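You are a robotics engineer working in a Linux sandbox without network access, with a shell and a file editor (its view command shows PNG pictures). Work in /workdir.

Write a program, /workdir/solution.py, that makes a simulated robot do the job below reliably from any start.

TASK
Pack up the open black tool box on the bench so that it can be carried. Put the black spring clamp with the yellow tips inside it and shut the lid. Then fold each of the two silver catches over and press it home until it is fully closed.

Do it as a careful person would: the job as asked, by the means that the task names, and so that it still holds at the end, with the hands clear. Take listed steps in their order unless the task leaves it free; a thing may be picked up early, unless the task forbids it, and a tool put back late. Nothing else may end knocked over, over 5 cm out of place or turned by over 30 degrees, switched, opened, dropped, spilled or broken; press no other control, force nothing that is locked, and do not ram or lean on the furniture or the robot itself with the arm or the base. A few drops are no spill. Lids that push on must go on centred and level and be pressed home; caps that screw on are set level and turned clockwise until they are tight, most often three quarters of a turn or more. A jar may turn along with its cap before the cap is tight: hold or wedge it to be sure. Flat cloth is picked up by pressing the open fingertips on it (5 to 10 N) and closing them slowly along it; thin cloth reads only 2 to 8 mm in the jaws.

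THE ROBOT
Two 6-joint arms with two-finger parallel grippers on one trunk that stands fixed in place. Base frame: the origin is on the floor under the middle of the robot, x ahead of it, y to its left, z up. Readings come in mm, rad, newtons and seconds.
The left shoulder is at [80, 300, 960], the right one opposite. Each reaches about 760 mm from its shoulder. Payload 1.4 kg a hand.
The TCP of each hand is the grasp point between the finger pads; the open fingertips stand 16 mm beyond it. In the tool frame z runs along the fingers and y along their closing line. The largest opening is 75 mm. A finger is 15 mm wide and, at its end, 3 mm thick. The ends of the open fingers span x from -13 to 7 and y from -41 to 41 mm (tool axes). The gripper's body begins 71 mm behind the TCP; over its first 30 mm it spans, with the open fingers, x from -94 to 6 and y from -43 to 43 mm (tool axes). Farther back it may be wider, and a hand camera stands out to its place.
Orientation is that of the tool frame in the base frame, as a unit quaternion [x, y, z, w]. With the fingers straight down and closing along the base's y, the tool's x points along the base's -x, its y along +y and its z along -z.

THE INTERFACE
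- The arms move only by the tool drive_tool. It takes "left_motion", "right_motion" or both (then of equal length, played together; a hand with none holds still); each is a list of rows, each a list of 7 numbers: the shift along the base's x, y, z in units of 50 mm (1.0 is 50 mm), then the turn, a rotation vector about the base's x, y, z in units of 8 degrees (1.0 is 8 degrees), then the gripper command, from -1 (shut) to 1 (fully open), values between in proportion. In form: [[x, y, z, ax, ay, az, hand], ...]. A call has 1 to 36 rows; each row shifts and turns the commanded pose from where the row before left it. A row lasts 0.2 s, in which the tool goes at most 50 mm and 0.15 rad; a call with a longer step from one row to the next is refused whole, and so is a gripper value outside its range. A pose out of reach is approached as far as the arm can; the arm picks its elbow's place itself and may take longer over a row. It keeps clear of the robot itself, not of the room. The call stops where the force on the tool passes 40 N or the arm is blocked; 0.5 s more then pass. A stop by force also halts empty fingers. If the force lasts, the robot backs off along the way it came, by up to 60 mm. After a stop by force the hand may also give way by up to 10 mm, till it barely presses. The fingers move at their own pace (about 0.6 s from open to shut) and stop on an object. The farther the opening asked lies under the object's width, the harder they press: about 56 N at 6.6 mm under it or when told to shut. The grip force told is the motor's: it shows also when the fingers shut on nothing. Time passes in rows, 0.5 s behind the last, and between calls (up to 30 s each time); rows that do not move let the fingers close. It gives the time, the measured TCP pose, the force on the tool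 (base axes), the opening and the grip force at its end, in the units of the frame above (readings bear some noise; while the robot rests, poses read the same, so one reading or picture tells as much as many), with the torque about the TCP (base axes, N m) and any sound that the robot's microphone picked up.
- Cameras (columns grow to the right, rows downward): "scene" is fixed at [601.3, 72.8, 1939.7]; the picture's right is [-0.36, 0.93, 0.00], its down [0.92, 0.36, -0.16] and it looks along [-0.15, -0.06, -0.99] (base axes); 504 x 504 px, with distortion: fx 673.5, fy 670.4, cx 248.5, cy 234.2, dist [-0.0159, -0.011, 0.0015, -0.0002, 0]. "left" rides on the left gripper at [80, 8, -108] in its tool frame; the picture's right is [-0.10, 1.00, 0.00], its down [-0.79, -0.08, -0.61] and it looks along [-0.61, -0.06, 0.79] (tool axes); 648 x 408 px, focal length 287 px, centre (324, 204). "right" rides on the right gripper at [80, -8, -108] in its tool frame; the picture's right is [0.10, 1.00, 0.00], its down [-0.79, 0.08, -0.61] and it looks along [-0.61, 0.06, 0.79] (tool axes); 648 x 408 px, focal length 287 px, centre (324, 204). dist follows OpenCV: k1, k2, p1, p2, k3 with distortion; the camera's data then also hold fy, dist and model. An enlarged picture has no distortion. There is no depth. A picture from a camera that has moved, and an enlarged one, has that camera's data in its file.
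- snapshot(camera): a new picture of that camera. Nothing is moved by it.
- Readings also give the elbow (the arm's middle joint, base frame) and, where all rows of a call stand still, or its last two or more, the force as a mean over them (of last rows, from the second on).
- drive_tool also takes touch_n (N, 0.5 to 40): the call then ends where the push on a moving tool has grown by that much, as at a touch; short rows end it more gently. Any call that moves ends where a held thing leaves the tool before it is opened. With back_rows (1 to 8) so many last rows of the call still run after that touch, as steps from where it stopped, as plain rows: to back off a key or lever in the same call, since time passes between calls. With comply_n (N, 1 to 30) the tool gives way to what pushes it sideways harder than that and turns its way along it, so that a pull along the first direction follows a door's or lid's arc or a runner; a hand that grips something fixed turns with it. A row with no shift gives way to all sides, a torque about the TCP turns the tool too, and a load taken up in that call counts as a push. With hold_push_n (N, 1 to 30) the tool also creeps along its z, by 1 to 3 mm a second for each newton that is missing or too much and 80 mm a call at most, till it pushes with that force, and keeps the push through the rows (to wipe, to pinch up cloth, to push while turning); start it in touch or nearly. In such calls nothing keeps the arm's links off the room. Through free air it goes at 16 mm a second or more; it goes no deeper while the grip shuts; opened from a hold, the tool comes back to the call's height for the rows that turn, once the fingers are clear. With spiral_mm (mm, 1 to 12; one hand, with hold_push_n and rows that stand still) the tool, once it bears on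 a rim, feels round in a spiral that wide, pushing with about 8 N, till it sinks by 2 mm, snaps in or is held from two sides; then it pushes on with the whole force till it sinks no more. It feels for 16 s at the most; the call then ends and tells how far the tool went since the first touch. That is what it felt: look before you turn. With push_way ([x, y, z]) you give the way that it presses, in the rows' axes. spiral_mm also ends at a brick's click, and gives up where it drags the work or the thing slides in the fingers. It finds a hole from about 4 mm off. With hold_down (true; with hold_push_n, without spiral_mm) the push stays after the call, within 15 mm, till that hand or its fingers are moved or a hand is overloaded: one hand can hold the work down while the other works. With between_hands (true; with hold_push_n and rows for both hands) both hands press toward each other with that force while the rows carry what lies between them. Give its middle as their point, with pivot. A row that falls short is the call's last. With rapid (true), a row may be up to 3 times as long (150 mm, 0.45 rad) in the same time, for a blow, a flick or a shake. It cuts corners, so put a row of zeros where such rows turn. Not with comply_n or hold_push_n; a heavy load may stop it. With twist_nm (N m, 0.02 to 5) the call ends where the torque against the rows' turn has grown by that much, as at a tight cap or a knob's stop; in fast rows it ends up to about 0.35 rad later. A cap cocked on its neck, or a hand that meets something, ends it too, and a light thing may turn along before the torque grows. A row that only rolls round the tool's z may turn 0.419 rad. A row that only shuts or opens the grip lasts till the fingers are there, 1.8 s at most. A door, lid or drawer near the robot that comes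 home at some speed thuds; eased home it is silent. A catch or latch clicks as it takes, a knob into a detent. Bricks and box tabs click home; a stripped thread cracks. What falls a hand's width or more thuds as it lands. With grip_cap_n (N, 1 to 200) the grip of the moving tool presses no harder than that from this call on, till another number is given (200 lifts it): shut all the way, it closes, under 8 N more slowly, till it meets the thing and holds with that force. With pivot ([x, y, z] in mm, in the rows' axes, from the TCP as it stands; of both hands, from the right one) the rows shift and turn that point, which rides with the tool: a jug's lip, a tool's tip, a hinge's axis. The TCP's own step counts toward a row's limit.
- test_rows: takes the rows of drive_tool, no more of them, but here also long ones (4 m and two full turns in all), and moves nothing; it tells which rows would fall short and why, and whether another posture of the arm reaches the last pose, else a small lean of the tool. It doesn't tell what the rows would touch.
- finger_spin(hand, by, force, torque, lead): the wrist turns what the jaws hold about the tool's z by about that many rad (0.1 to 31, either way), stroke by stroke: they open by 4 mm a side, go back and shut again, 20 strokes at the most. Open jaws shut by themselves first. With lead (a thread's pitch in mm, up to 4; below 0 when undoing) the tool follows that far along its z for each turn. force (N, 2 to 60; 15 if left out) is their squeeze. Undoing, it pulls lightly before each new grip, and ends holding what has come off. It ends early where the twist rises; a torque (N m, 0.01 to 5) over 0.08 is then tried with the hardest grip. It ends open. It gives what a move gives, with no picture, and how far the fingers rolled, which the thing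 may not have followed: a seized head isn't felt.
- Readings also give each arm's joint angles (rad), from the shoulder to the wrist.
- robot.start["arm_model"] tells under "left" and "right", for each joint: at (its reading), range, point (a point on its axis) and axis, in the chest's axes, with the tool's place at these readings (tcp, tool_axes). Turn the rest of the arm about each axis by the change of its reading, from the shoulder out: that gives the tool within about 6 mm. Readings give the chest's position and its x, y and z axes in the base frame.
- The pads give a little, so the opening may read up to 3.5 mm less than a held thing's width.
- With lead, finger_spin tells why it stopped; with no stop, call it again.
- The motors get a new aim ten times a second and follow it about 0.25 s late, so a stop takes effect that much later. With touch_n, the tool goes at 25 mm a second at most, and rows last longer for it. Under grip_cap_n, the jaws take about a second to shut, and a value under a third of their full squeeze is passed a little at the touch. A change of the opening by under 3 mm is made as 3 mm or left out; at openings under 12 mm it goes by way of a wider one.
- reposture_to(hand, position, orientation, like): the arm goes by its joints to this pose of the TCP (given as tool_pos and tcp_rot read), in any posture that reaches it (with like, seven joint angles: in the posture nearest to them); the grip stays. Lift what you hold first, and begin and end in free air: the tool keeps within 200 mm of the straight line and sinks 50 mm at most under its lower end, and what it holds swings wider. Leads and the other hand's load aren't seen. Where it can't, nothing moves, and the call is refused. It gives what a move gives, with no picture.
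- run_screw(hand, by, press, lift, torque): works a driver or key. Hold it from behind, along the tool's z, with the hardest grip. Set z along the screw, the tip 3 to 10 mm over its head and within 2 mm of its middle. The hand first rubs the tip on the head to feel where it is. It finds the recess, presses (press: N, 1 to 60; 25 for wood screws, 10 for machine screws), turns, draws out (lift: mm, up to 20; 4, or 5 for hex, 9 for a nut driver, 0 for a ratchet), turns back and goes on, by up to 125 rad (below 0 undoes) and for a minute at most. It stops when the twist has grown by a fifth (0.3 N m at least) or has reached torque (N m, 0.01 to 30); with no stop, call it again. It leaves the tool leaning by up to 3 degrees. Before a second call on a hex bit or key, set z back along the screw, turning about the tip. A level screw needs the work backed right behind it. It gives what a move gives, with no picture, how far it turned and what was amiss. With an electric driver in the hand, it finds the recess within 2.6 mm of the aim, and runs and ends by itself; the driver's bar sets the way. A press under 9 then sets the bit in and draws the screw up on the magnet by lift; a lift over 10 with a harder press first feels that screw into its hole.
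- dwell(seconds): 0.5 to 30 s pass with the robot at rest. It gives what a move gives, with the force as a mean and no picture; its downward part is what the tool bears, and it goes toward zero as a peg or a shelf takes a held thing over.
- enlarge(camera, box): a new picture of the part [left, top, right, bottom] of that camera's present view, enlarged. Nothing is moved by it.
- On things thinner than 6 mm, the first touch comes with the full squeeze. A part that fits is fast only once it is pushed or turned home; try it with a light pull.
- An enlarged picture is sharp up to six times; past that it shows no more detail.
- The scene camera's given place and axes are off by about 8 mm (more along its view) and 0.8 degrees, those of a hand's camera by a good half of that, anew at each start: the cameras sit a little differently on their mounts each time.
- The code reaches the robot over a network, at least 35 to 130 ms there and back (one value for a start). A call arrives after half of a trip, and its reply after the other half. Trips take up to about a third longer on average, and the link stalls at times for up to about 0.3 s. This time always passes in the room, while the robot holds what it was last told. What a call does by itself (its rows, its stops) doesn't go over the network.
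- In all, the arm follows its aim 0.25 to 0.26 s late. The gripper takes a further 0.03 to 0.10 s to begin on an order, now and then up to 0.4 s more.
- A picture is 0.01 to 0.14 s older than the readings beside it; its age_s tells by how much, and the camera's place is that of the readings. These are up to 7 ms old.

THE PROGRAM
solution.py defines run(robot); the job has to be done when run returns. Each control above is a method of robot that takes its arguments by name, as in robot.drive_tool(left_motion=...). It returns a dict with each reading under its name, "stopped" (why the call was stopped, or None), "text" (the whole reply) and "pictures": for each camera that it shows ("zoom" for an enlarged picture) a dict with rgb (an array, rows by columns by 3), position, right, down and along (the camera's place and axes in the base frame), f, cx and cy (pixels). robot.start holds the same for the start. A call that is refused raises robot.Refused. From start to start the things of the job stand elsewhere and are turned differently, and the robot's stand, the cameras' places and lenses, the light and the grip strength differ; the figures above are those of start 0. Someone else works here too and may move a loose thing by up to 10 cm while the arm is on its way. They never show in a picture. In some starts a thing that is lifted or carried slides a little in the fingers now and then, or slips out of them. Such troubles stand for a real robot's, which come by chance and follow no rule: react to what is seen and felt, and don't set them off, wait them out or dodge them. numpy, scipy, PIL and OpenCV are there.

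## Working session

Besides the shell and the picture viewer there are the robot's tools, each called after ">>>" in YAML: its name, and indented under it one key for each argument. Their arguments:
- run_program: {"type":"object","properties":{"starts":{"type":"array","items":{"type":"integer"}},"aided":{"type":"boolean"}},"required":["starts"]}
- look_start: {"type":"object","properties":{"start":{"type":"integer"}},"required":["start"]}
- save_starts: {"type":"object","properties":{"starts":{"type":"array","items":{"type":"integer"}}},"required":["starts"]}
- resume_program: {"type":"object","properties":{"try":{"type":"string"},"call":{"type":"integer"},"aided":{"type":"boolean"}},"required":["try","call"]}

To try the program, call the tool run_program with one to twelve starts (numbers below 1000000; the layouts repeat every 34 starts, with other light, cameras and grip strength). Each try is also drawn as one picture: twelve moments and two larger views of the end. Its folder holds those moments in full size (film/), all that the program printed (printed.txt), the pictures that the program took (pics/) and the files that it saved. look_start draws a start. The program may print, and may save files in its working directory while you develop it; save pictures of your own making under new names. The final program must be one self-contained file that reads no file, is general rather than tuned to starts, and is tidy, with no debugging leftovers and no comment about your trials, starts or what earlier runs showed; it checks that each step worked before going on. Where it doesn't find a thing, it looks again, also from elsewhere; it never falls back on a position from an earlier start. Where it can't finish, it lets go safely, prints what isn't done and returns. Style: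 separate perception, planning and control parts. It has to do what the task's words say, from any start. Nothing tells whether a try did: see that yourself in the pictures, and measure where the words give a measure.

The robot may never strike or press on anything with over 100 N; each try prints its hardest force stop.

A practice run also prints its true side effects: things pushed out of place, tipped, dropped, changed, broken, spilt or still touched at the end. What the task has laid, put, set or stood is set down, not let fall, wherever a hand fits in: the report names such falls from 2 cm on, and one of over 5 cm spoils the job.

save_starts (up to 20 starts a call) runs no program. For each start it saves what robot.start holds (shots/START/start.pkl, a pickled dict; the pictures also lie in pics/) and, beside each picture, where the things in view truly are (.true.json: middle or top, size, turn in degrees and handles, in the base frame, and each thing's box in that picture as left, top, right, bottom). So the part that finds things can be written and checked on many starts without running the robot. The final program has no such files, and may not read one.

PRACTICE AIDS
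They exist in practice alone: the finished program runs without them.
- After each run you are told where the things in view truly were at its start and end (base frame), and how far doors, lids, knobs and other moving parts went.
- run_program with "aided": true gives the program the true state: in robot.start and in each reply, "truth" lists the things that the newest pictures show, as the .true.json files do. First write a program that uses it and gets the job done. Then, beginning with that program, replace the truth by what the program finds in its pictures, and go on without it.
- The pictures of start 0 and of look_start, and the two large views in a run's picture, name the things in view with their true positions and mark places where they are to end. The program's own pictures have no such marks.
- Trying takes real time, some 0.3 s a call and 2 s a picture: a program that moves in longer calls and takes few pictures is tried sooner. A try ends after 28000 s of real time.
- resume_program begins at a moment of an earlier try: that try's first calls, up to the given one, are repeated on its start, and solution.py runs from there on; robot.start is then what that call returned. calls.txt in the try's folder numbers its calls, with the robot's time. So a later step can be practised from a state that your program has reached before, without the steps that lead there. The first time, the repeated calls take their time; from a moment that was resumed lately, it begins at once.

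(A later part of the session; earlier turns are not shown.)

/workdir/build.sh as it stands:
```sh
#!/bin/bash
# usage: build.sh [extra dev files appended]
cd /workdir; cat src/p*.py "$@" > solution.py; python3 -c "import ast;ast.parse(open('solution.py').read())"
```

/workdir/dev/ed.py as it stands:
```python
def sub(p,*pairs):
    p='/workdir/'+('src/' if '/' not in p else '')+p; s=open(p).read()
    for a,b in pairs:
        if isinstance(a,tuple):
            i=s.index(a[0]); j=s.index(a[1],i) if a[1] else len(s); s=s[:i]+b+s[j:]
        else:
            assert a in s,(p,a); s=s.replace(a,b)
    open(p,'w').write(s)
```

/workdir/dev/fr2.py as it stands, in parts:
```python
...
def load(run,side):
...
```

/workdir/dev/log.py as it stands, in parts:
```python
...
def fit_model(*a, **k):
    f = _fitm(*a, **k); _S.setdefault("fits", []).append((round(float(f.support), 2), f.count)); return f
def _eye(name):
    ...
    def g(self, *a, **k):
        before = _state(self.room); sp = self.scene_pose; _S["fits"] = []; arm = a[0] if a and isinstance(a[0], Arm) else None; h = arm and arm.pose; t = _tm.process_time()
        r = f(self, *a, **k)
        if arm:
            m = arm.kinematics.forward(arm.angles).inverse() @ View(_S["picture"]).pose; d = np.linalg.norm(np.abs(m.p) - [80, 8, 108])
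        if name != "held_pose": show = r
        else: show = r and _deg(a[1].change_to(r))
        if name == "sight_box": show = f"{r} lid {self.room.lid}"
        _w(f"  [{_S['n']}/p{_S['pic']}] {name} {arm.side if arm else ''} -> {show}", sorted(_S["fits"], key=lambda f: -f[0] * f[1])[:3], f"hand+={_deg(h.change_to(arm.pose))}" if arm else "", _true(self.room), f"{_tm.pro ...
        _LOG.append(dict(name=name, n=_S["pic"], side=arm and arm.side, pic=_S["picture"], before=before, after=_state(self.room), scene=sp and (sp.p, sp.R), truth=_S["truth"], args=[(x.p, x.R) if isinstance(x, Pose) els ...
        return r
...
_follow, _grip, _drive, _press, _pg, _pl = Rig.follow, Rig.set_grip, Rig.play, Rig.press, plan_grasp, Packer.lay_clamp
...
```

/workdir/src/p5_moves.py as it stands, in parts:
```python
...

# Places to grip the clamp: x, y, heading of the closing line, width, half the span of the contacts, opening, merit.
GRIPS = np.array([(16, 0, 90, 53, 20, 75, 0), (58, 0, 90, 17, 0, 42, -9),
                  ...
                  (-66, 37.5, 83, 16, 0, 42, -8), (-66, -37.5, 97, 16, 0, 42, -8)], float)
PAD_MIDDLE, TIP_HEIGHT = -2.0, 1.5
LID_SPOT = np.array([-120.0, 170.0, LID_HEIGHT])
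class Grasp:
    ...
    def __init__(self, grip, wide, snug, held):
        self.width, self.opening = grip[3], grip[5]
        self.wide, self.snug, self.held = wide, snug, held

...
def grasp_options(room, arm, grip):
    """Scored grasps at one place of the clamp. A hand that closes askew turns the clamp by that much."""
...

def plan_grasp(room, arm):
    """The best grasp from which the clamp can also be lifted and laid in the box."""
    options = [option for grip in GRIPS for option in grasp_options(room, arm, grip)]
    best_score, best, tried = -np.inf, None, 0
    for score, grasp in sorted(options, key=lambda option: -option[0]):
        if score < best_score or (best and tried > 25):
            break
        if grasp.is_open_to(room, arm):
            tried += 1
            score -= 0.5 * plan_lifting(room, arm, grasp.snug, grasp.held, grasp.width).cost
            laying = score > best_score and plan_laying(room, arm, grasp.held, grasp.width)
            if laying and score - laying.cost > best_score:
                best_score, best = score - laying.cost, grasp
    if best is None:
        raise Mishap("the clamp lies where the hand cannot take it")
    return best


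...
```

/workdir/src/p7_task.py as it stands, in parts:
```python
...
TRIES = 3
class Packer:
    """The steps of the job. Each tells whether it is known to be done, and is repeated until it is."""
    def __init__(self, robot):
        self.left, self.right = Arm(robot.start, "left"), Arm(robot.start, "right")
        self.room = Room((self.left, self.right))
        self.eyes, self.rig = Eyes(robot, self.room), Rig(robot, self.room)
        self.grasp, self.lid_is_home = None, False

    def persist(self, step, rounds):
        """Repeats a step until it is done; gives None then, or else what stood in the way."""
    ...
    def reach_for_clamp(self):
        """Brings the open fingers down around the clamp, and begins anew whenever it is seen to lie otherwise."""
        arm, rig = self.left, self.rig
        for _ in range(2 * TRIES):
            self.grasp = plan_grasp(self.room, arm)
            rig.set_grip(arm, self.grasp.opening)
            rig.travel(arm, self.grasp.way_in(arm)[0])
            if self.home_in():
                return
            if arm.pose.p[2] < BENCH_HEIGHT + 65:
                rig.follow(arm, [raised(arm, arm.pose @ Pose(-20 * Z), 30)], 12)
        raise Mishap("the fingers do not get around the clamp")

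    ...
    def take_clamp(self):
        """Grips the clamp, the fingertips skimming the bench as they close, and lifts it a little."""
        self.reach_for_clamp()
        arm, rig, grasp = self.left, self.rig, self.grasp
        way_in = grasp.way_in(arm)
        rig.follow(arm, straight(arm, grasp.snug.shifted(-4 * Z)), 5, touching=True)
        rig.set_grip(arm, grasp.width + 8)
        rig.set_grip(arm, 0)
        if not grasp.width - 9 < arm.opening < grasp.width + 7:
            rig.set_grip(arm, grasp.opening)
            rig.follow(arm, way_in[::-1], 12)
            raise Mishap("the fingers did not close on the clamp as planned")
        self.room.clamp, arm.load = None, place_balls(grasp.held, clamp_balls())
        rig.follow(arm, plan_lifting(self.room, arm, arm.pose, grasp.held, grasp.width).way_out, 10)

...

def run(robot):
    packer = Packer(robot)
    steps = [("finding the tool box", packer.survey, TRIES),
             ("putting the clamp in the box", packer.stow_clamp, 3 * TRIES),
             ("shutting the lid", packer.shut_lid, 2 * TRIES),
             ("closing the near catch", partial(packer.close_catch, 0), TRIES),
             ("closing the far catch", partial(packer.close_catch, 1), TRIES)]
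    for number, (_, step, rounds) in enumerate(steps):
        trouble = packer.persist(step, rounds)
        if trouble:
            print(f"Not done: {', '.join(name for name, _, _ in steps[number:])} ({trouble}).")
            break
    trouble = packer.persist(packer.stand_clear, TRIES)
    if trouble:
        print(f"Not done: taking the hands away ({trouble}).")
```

View /workdir/pics/m.png

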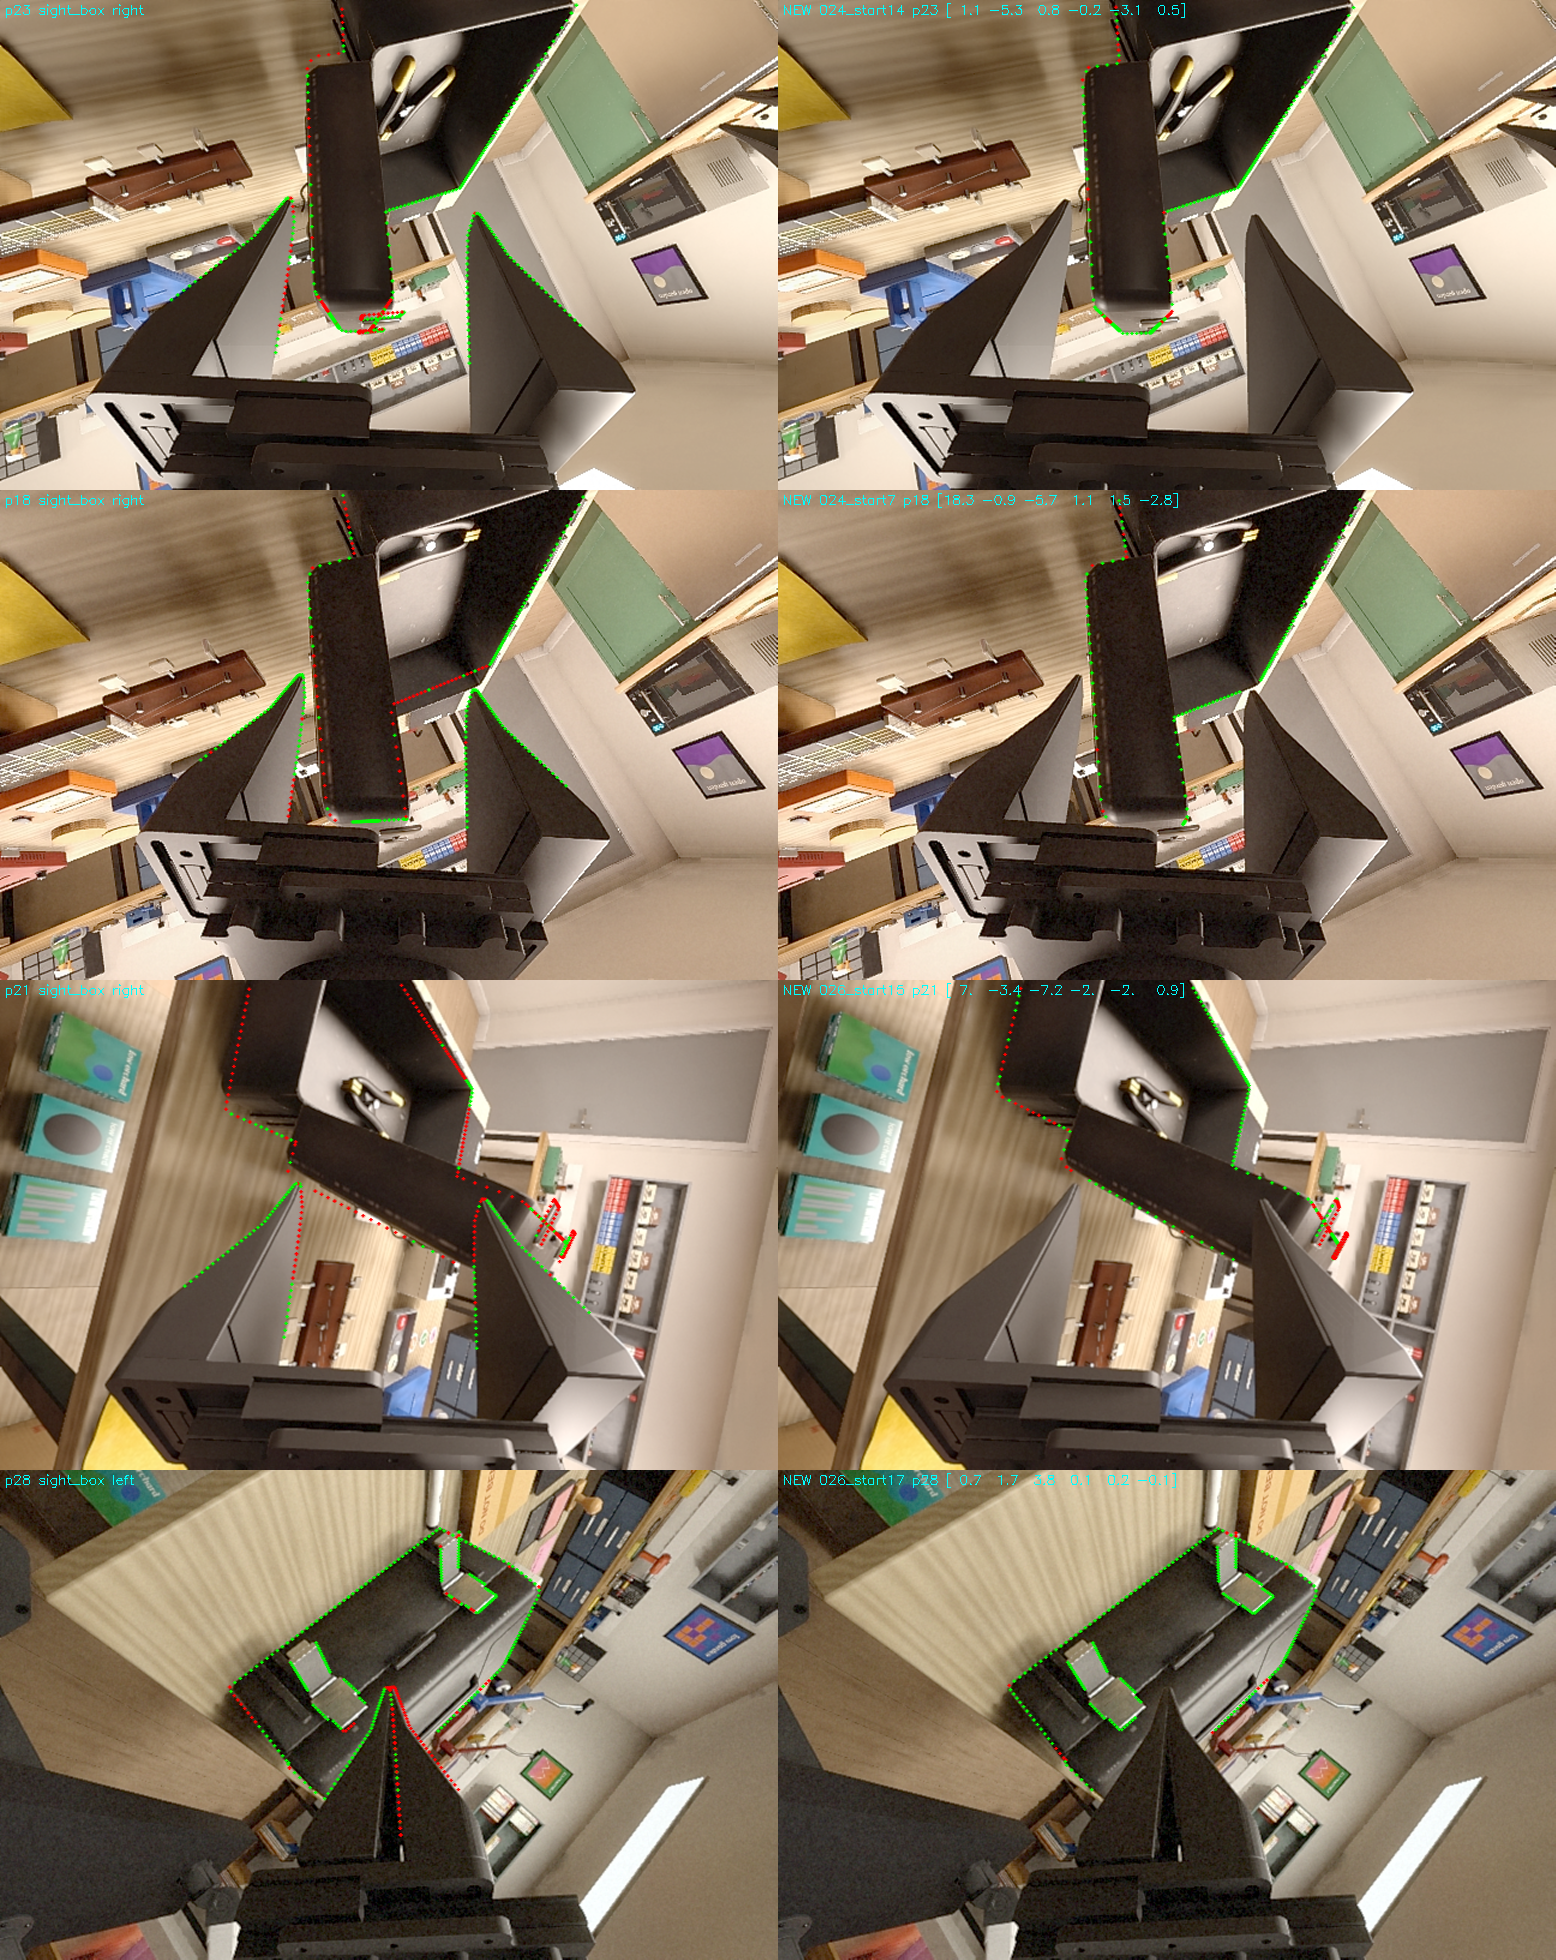

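```bash
cd /workdir; cut -c1-200 runs/025_start12/dbg.txt | sed 's/TRUE box.*100.0\]//' | grep -v "sight_box left -> False" | sed -n '11,50p'; cat runs/026_start18/printed.txt; cat runs/025_start12/printed.txt; python3 - <<'EOF'
import pickle,numpy as np
for d,ns in (('026_start18',(17,18,20)),('025_start12',(17,18,19))):
    C=pickle.load(open(f'/workdir/runs/{d}/calls.pkl','rb'))
    for c in C:
        if c['n'] in ns: r=c['rep']; print(d,c['n'],len(c['rows']['left_motion']),r['clock'],r['left_tool_pos'],r['left_grip_width'],r['left_grasp_force'],r['stopped'])
EOF
ls runs/026_start18
```

```text
  [7/p4] find_clamp  -> True [(0.88, 119), (0.85, 121), (0.48, 122)]   clamp err [ 1.1  1.5 -0.5] 2.1s
[7] take_clamp
[7] reach_for_clamp
    grasp site [23. -0.] lean 0 tilt 35 clamp [-11.4 239.8   0. ] 136 litter 2
    [8] grip l 75 -> 75.0
    [9] follow l at [-48. 276.  87.] err [ 0.4  0.3 -2.5] 0.4d F [-2.  1.  1.] w 75 
  [10/p5] sight_box left -> True lid 105.0 [(0.83, 188)] hand+=[-1.6  3.2  1.1  0.5  0.   0.3]  clamp err [ 1.1  1.5 -0.5] 0.2s
  [10/p5] sight_clamp left -> True [(0.83, 188), (0.83, 101), (0.82, 102)] hand+=[-1.6  3.2  2.3  0.3 -0.2  0.2]  clamp err [-0.9 -3.3  0.4] 1.1s
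    [11] follow l at [-41. 261.  42.] err [ 0.6 -0.7  0.9] 0.3d F [-1.  0.  1.] w 75 
  [12/p6] sight_box left -> True lid 105.0 [(0.8, 118)] hand+=[ 1.9  2.5 -1.8 -0.3  0.6 -0.7]  clamp err [-0.9 -3.3  0.4] 0.1s
  [12/p6] sight_clamp left -> True [(0.8, 118), (0.81, 89), (0.81, 89)] hand+=[ 1.9  2.5 -0.2 -0.4  0.2 -0.7]  clamp err [-0.5 -1.  -0.4] 1.0s
    [13] follow l at [-31. 253.  18.] err [-1.6  0.4 -0.7] 0.6d F [-5.  0.  1.] w 75 touch
  [14/p7] sight_clamp left -> True [(0.8, 74), (0.81, 73), (0.78, 74)] hand+=[ 0.   0.  -0.   0.1  0.   0. ]  clamp err [-0.7 -0.6 -0.3] 1.0s
    [15] follow l at [-28. 254.  17.] err [1.9 0.4 2.6] 0.6d F [ 3. -0.  5.] w 75 touch
    [16] grip l 61 -> 60.9
    [17] grip l 0 -> 55.8
   !! call 18 ['stopped in row 9 (left hand): the held thing left the tool; the commanded pose is now the measured one']
  raised in take_clamp: Mishap('a move was cut short (stopped in row 9 (left hand): the held thing left the tool; the commanded pose is now the measured one)')
  raised in stow_clamp: Mishap('a move was cut short (stopped in row 9 (left hand): the held thing left the tool; the commanded pose is now the measured one)')
[18] draw_back
[18] stow_clamp
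[18] find_clamp
[18] take_bearings left
    [19] follow l at [-136.  336.  264.] err [-1.3 -1.4  1.8] 0.2d F [ 3. -1.  3.] w 0 
  [20/p8] watch_box  -> 0.0 [(0.81, 381), (0.81, 381)]   0.4s
  [21/p9] sight_box left -> True lid 105.0 [(0.92, 266)] hand+=[-1.  -4.4 -5.  -0.1  0.1  0.4]  0.2s
  [22/p10] find_clamp  -> True [(0.88, 120), (0.86, 120), (0.5, 124)]   clamp err [ 0.8  1.7 -0.2] 2.2s
[22] take_clamp
[22] reach_for_clamp
    grasp site [23.  0.] lean 0 tilt 35 clamp [-19.1 241.6   0. ] 135 litter 0
    [23] grip l 75 -> 75.0
    [24] follow l at [-56. 277.  87.] err [-0.1 -0.4 -2. ] 0.2d F [-2.  1.  0.] w 75 
  [25/p11] sight_box left -> True lid 105.0 [(0.84, 186)] hand+=[ 0.2  4.1  4.4  0.3  0.4 -0.3]  clamp err [ 0.8  1.7 -0.2] 0.1s
  [25/p11] sight_clamp left -> True [(0.84, 186), (0.82, 105), (0.81, 105)] hand+=[ 0.2  4.1  5.3  0.2  0.1 -0.3]  clamp err [-0.9 -1.1  0.3] 1.0s
    [26] follow l at [-48. 267.  41.] err [ 0.7  1.  -0.2] 0.1d F [0. 0. 3.] w 75 
  [27/p12] sight_box left -> True lid 105.0 [(0.82, 107)] hand+=[ 1.   0.7 -2.1 -0.1  0.2 -0.3]  clamp err [-0.9 -1.1  0.3] 0.1s
  [27/p12] sight_clamp left -> True [(0.82, 107), (0.83, 91), (0.82, 91)] hand+=[ 1.   0.7 -0.4 -0.3 -0.2 -0.3]  clamp err [-1.1 -0.1 -0.1] 1.0s
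    [28] follow l at [-38. 255.  20.] err [-1.  -0.4  1.2] 0.2d F [-4.  1.  0.] w 75 touch
  [29/p13] sight_clamp left -> True [(0.79, 83), (0.78, 71), (0.77, 71)] hand+=[ 0.   0.  -0.5  0.1  0.1  0. ]  clamp err [-1.2  0.2 -0.1] 1.0s
    [30] follow l at [-36. 256.  16.] err [ 1.2 -0.2  1.9] 0.2d F [2. 0. 3.] w 75 touch
026_start18 17 3 34.6 [577.3, 178.1, 881.3] 13.3 54.9 None
026_start18 18 14 38.0 [572.0, 209.2, 946.1] 13.3 54.5 None
026_start18 20 6 40.5 [567.3, 187.6, 985.7] 0.0 41.8 stopped in row 4 (left hand): the held thing left the tool; the commanded pose is now the measured one
025_start12 17 3 31.6 [490.5, 216.2, 881.8] 55.8 54.3 None
025_start12 18 13 34.3 [489.1, 216.1, 929.9] 0.0 40.1 stopped in row 9 (left hand): the held thing left the tool; the commanded pose is now the measured one
025_start12 19 14 37.8 [384.1, 299.4, 1129.3] 0.0 39.1 None
calls.pkl
calls.txt
dbg.txt
film
film.png
log.pkl
pics
printed.txt
solution.py
```

```bash
cd /workdir/dev && cat > /tmp/x.py <<'EOF'
from ed import sub
sub('p5_moves.py',
(('# Places to grip the clamp','PAD_MIDDLE,'),'''# Places to grip the clamp, with the heading of the closing line and half the span of the contacts.
Grip = namedtuple("Grip", "x y heading width span opening merit")
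GRIPS = (Grip(16, 0, 90, 53, 20, 75, 0), Grip(58, 0, 90, 17, 0, 42, -9),
         Grip(25, 19.5, 90, 13, 0, 32, -7), Grip(25, -19.5, 90, 13, 0, 32, -7),
         Grip(-25, 24.5, 75, 14, 0, 40, -4), Grip(-25, -24.5, 105, 14, 0, 40, -4),
         Grip(-48, 34, 81, 21, 3, 46, -5), Grip(-48, -34, 99, 21, 3, 46, -5),
         Grip(-66, 37.5, 83, 16, 0, 42, -8), Grip(-66, -37.5, 97, 16, 0, 42, -8))
'''),
('''        self.width, self.opening = grip[3], grip[5]
''','''        self.grip, self.width, self.opening = grip, grip.width, grip.opening
'''),
('''def plan_grasp(room, arm):
    """The best grasp from which the clamp can also be lifted and laid in the box."""
    options = [option for grip in GRIPS for option in grasp_options(room, arm, grip)]
''','''def plan_grasp(room, arm, failed_grips):
    """The best grasp from which the clamp can also be lifted and laid in the box; a grip that has failed counts less."""
    options = [(score - 4 * failed_grips.count(grip), grasp)
               for grip in GRIPS for score, grasp in grasp_options(room, arm, grip)]
'''))
sub('p7_task.py',
('self.grasp, self.lid_is_home = None, False','self.grasp, self.failed_grips, self.lid_is_home = None, [], False'),
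('plan_grasp(self.room, arm)','plan_grasp(self.room, arm, self.failed_grips)'),
('''        self.reach_for_clamp()
        arm, rig, grasp''','''        if self.grasp:
            self.failed_grips.append(self.grasp.grip)
        self.reach_for_clamp()
        arm, rig, grasp'''))
sub('dev/log.py',('''def plan_grasp(room, arm):
    g = _pg(room, arm);''','''def plan_grasp(room, arm, *a):
    g = _pg(room, arm, *a);'''),
('''(round(float(f.support), 2), f.count)''','''(round(float(f.support), 2), f.count, round(f.merit))'''),
('''key=lambda f: -f[0] * f[1])[:3]''','''key=lambda f: -f[2])[:3]'''))
EOF
PYTHONPATH=. python3 /tmp/x.py; cat sm.py; grep -n "plan_grasp" t*.py; cd .. && ./build.sh dev/log.py && python3 -c "import solution" && rm -f dbg.txt
```

```text
import sys,glob,re
for d in sorted(sum([glob.glob(f'/workdir/runs/{a}*') for a in sys.argv[1:]],[])):
    L=open(d+'/dbg.txt').read().split('\n'); out=[]; box=None; step=''; sup={}
    for l in L:
        m=re.match(r'\[(\d+)\] (\w+) ?(\w*)',l)
        if m and m[2] in('take_clamp','lay_clamp','put_clamp_back','lower_lid','push_lid','close_catch','stand_clear','draw_back'): out.append({'take_clamp':'T','lay_clamp':'L','put_clamp_back':'PUTBACK','lower_lid':'lid','push_lid':'p'+m[3],'close_catch':'c'+m[3],'stand_clear':'end','draw_back':'BACK'}[m[2]])
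        if 'grasp site' in l: out.append('g'+''.join(re.findall(r'site (\[.*?\]) lean (\S+) tilt (\S+)',l)[0][:1]).replace('.','').replace('  ',' ').replace('[ ','['))
        if 'raised in' in l and (not out or out[-1]!='!'+l.split(': ',1)[1][8:60]): out.append('!'+l.split(': ',1)[1][8:60])
        if '!! call' in l: out.append(('K' if 'click' in l else '')+('b' if 'blocked' in l else '')+('F' if 'force on the tool' in l else '')+('' if any(k in l for k in('click','blocked','force on the tool')) else l[10:90]))
        if re.search(r'(sight_clamp|find_clamp|find_box).*-> False',l) or re.search(r'held_pose.*-> None',l): out.append('no:'+l.split()[1])
        m=re.search(r'held_pose left -> \[(.*?)\]',l)
        if m:
            v=[float(x) for x in m[1].split()]
            if max(map(abs,v))>7: out.append(f'slide{[round(x) for x in v]}')
        m=re.search(r'TRUE box \[(.*?)\]',l)
        if m:
            b=[float(x) for x in m[1].split()]
            if box and max(abs(b[0]-box[0]),abs(b[1]-box[1]))>2.5: out.append(f'box{b[0]-box[0]:+.0f}{b[1]-box[1]:+.0f}')
            box=b
        m=re.search(r'sight_box \w+ -> True lid (\S+)',l)
        if m and m[1] not in('105.0','0.0'): out.append('LID'+m[1])
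        m=re.search(r'\] (find_box|watch_box|find_clamp|sight_clamp|held_pose).*?\[\(([\d.]+), \d+\)',l)
        if m: sup[m[1]]=min(sup.get(m[1],1),float(m[2]))
    print(d.split('/')[-1][4:],' '.join(out),'|',*[f"{k[0]+k.split('_')[1][0]}{v:.2f}".replace('0.','.') for k,v in sup.items()],open(d+'/printed.txt').read().strip()[:200])
t.py:10:    try: g=plan_grasp(room,L)
t3.py:18:    try: g=plan_grasp(room,L)
```

```bash
cd /workdir/dev && cat > /tmp/x.py <<'EOF'
from ed import sub
sub('p7_task.py',
(('def run(robot):',None),'''def run(robot):
    packer = Packer(robot)
    stages = [[("finding the tool box", packer.survey, TRIES)],
              [("putting the clamp in the box", packer.stow_clamp, 4 * TRIES)],
              [("shutting the lid", packer.shut_lid, 2 * TRIES)],
              [("closing the near catch", partial(packer.close_catch, 0), TRIES),
               ("closing the far catch", partial(packer.close_catch, 1), TRIES)]]
    troubles = {}
    for stage in stages:
        is_stuck = any(troubles.values())
        for name, step, rounds in stage:
            troubles[name] = "a step before it is not done" if is_stuck else packer.persist(step, rounds)
    troubles["taking the hands away"] = packer.persist(packer.stand_clear, TRIES)
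    for name, trouble in troubles.items():
        if trouble:
            print(f"Not done: {name} ({trouble}).")
'''))
sub('dev/sm.py',(r'''\[\(([\d.]+), \d+\)',l)''',r'''\[\(([\d.]+), \d+',l)'''))
EOF
PYTHONPATH=. python3 /tmp/x.py; sed -i 's/plan_grasp(room,L)/plan_grasp(room,L,[])/' t.py t3.py; cd .. && ./build.sh dev/log.py && python3 -c "import solution" && rm -f dbg.txt
```

```text
(no output)
```

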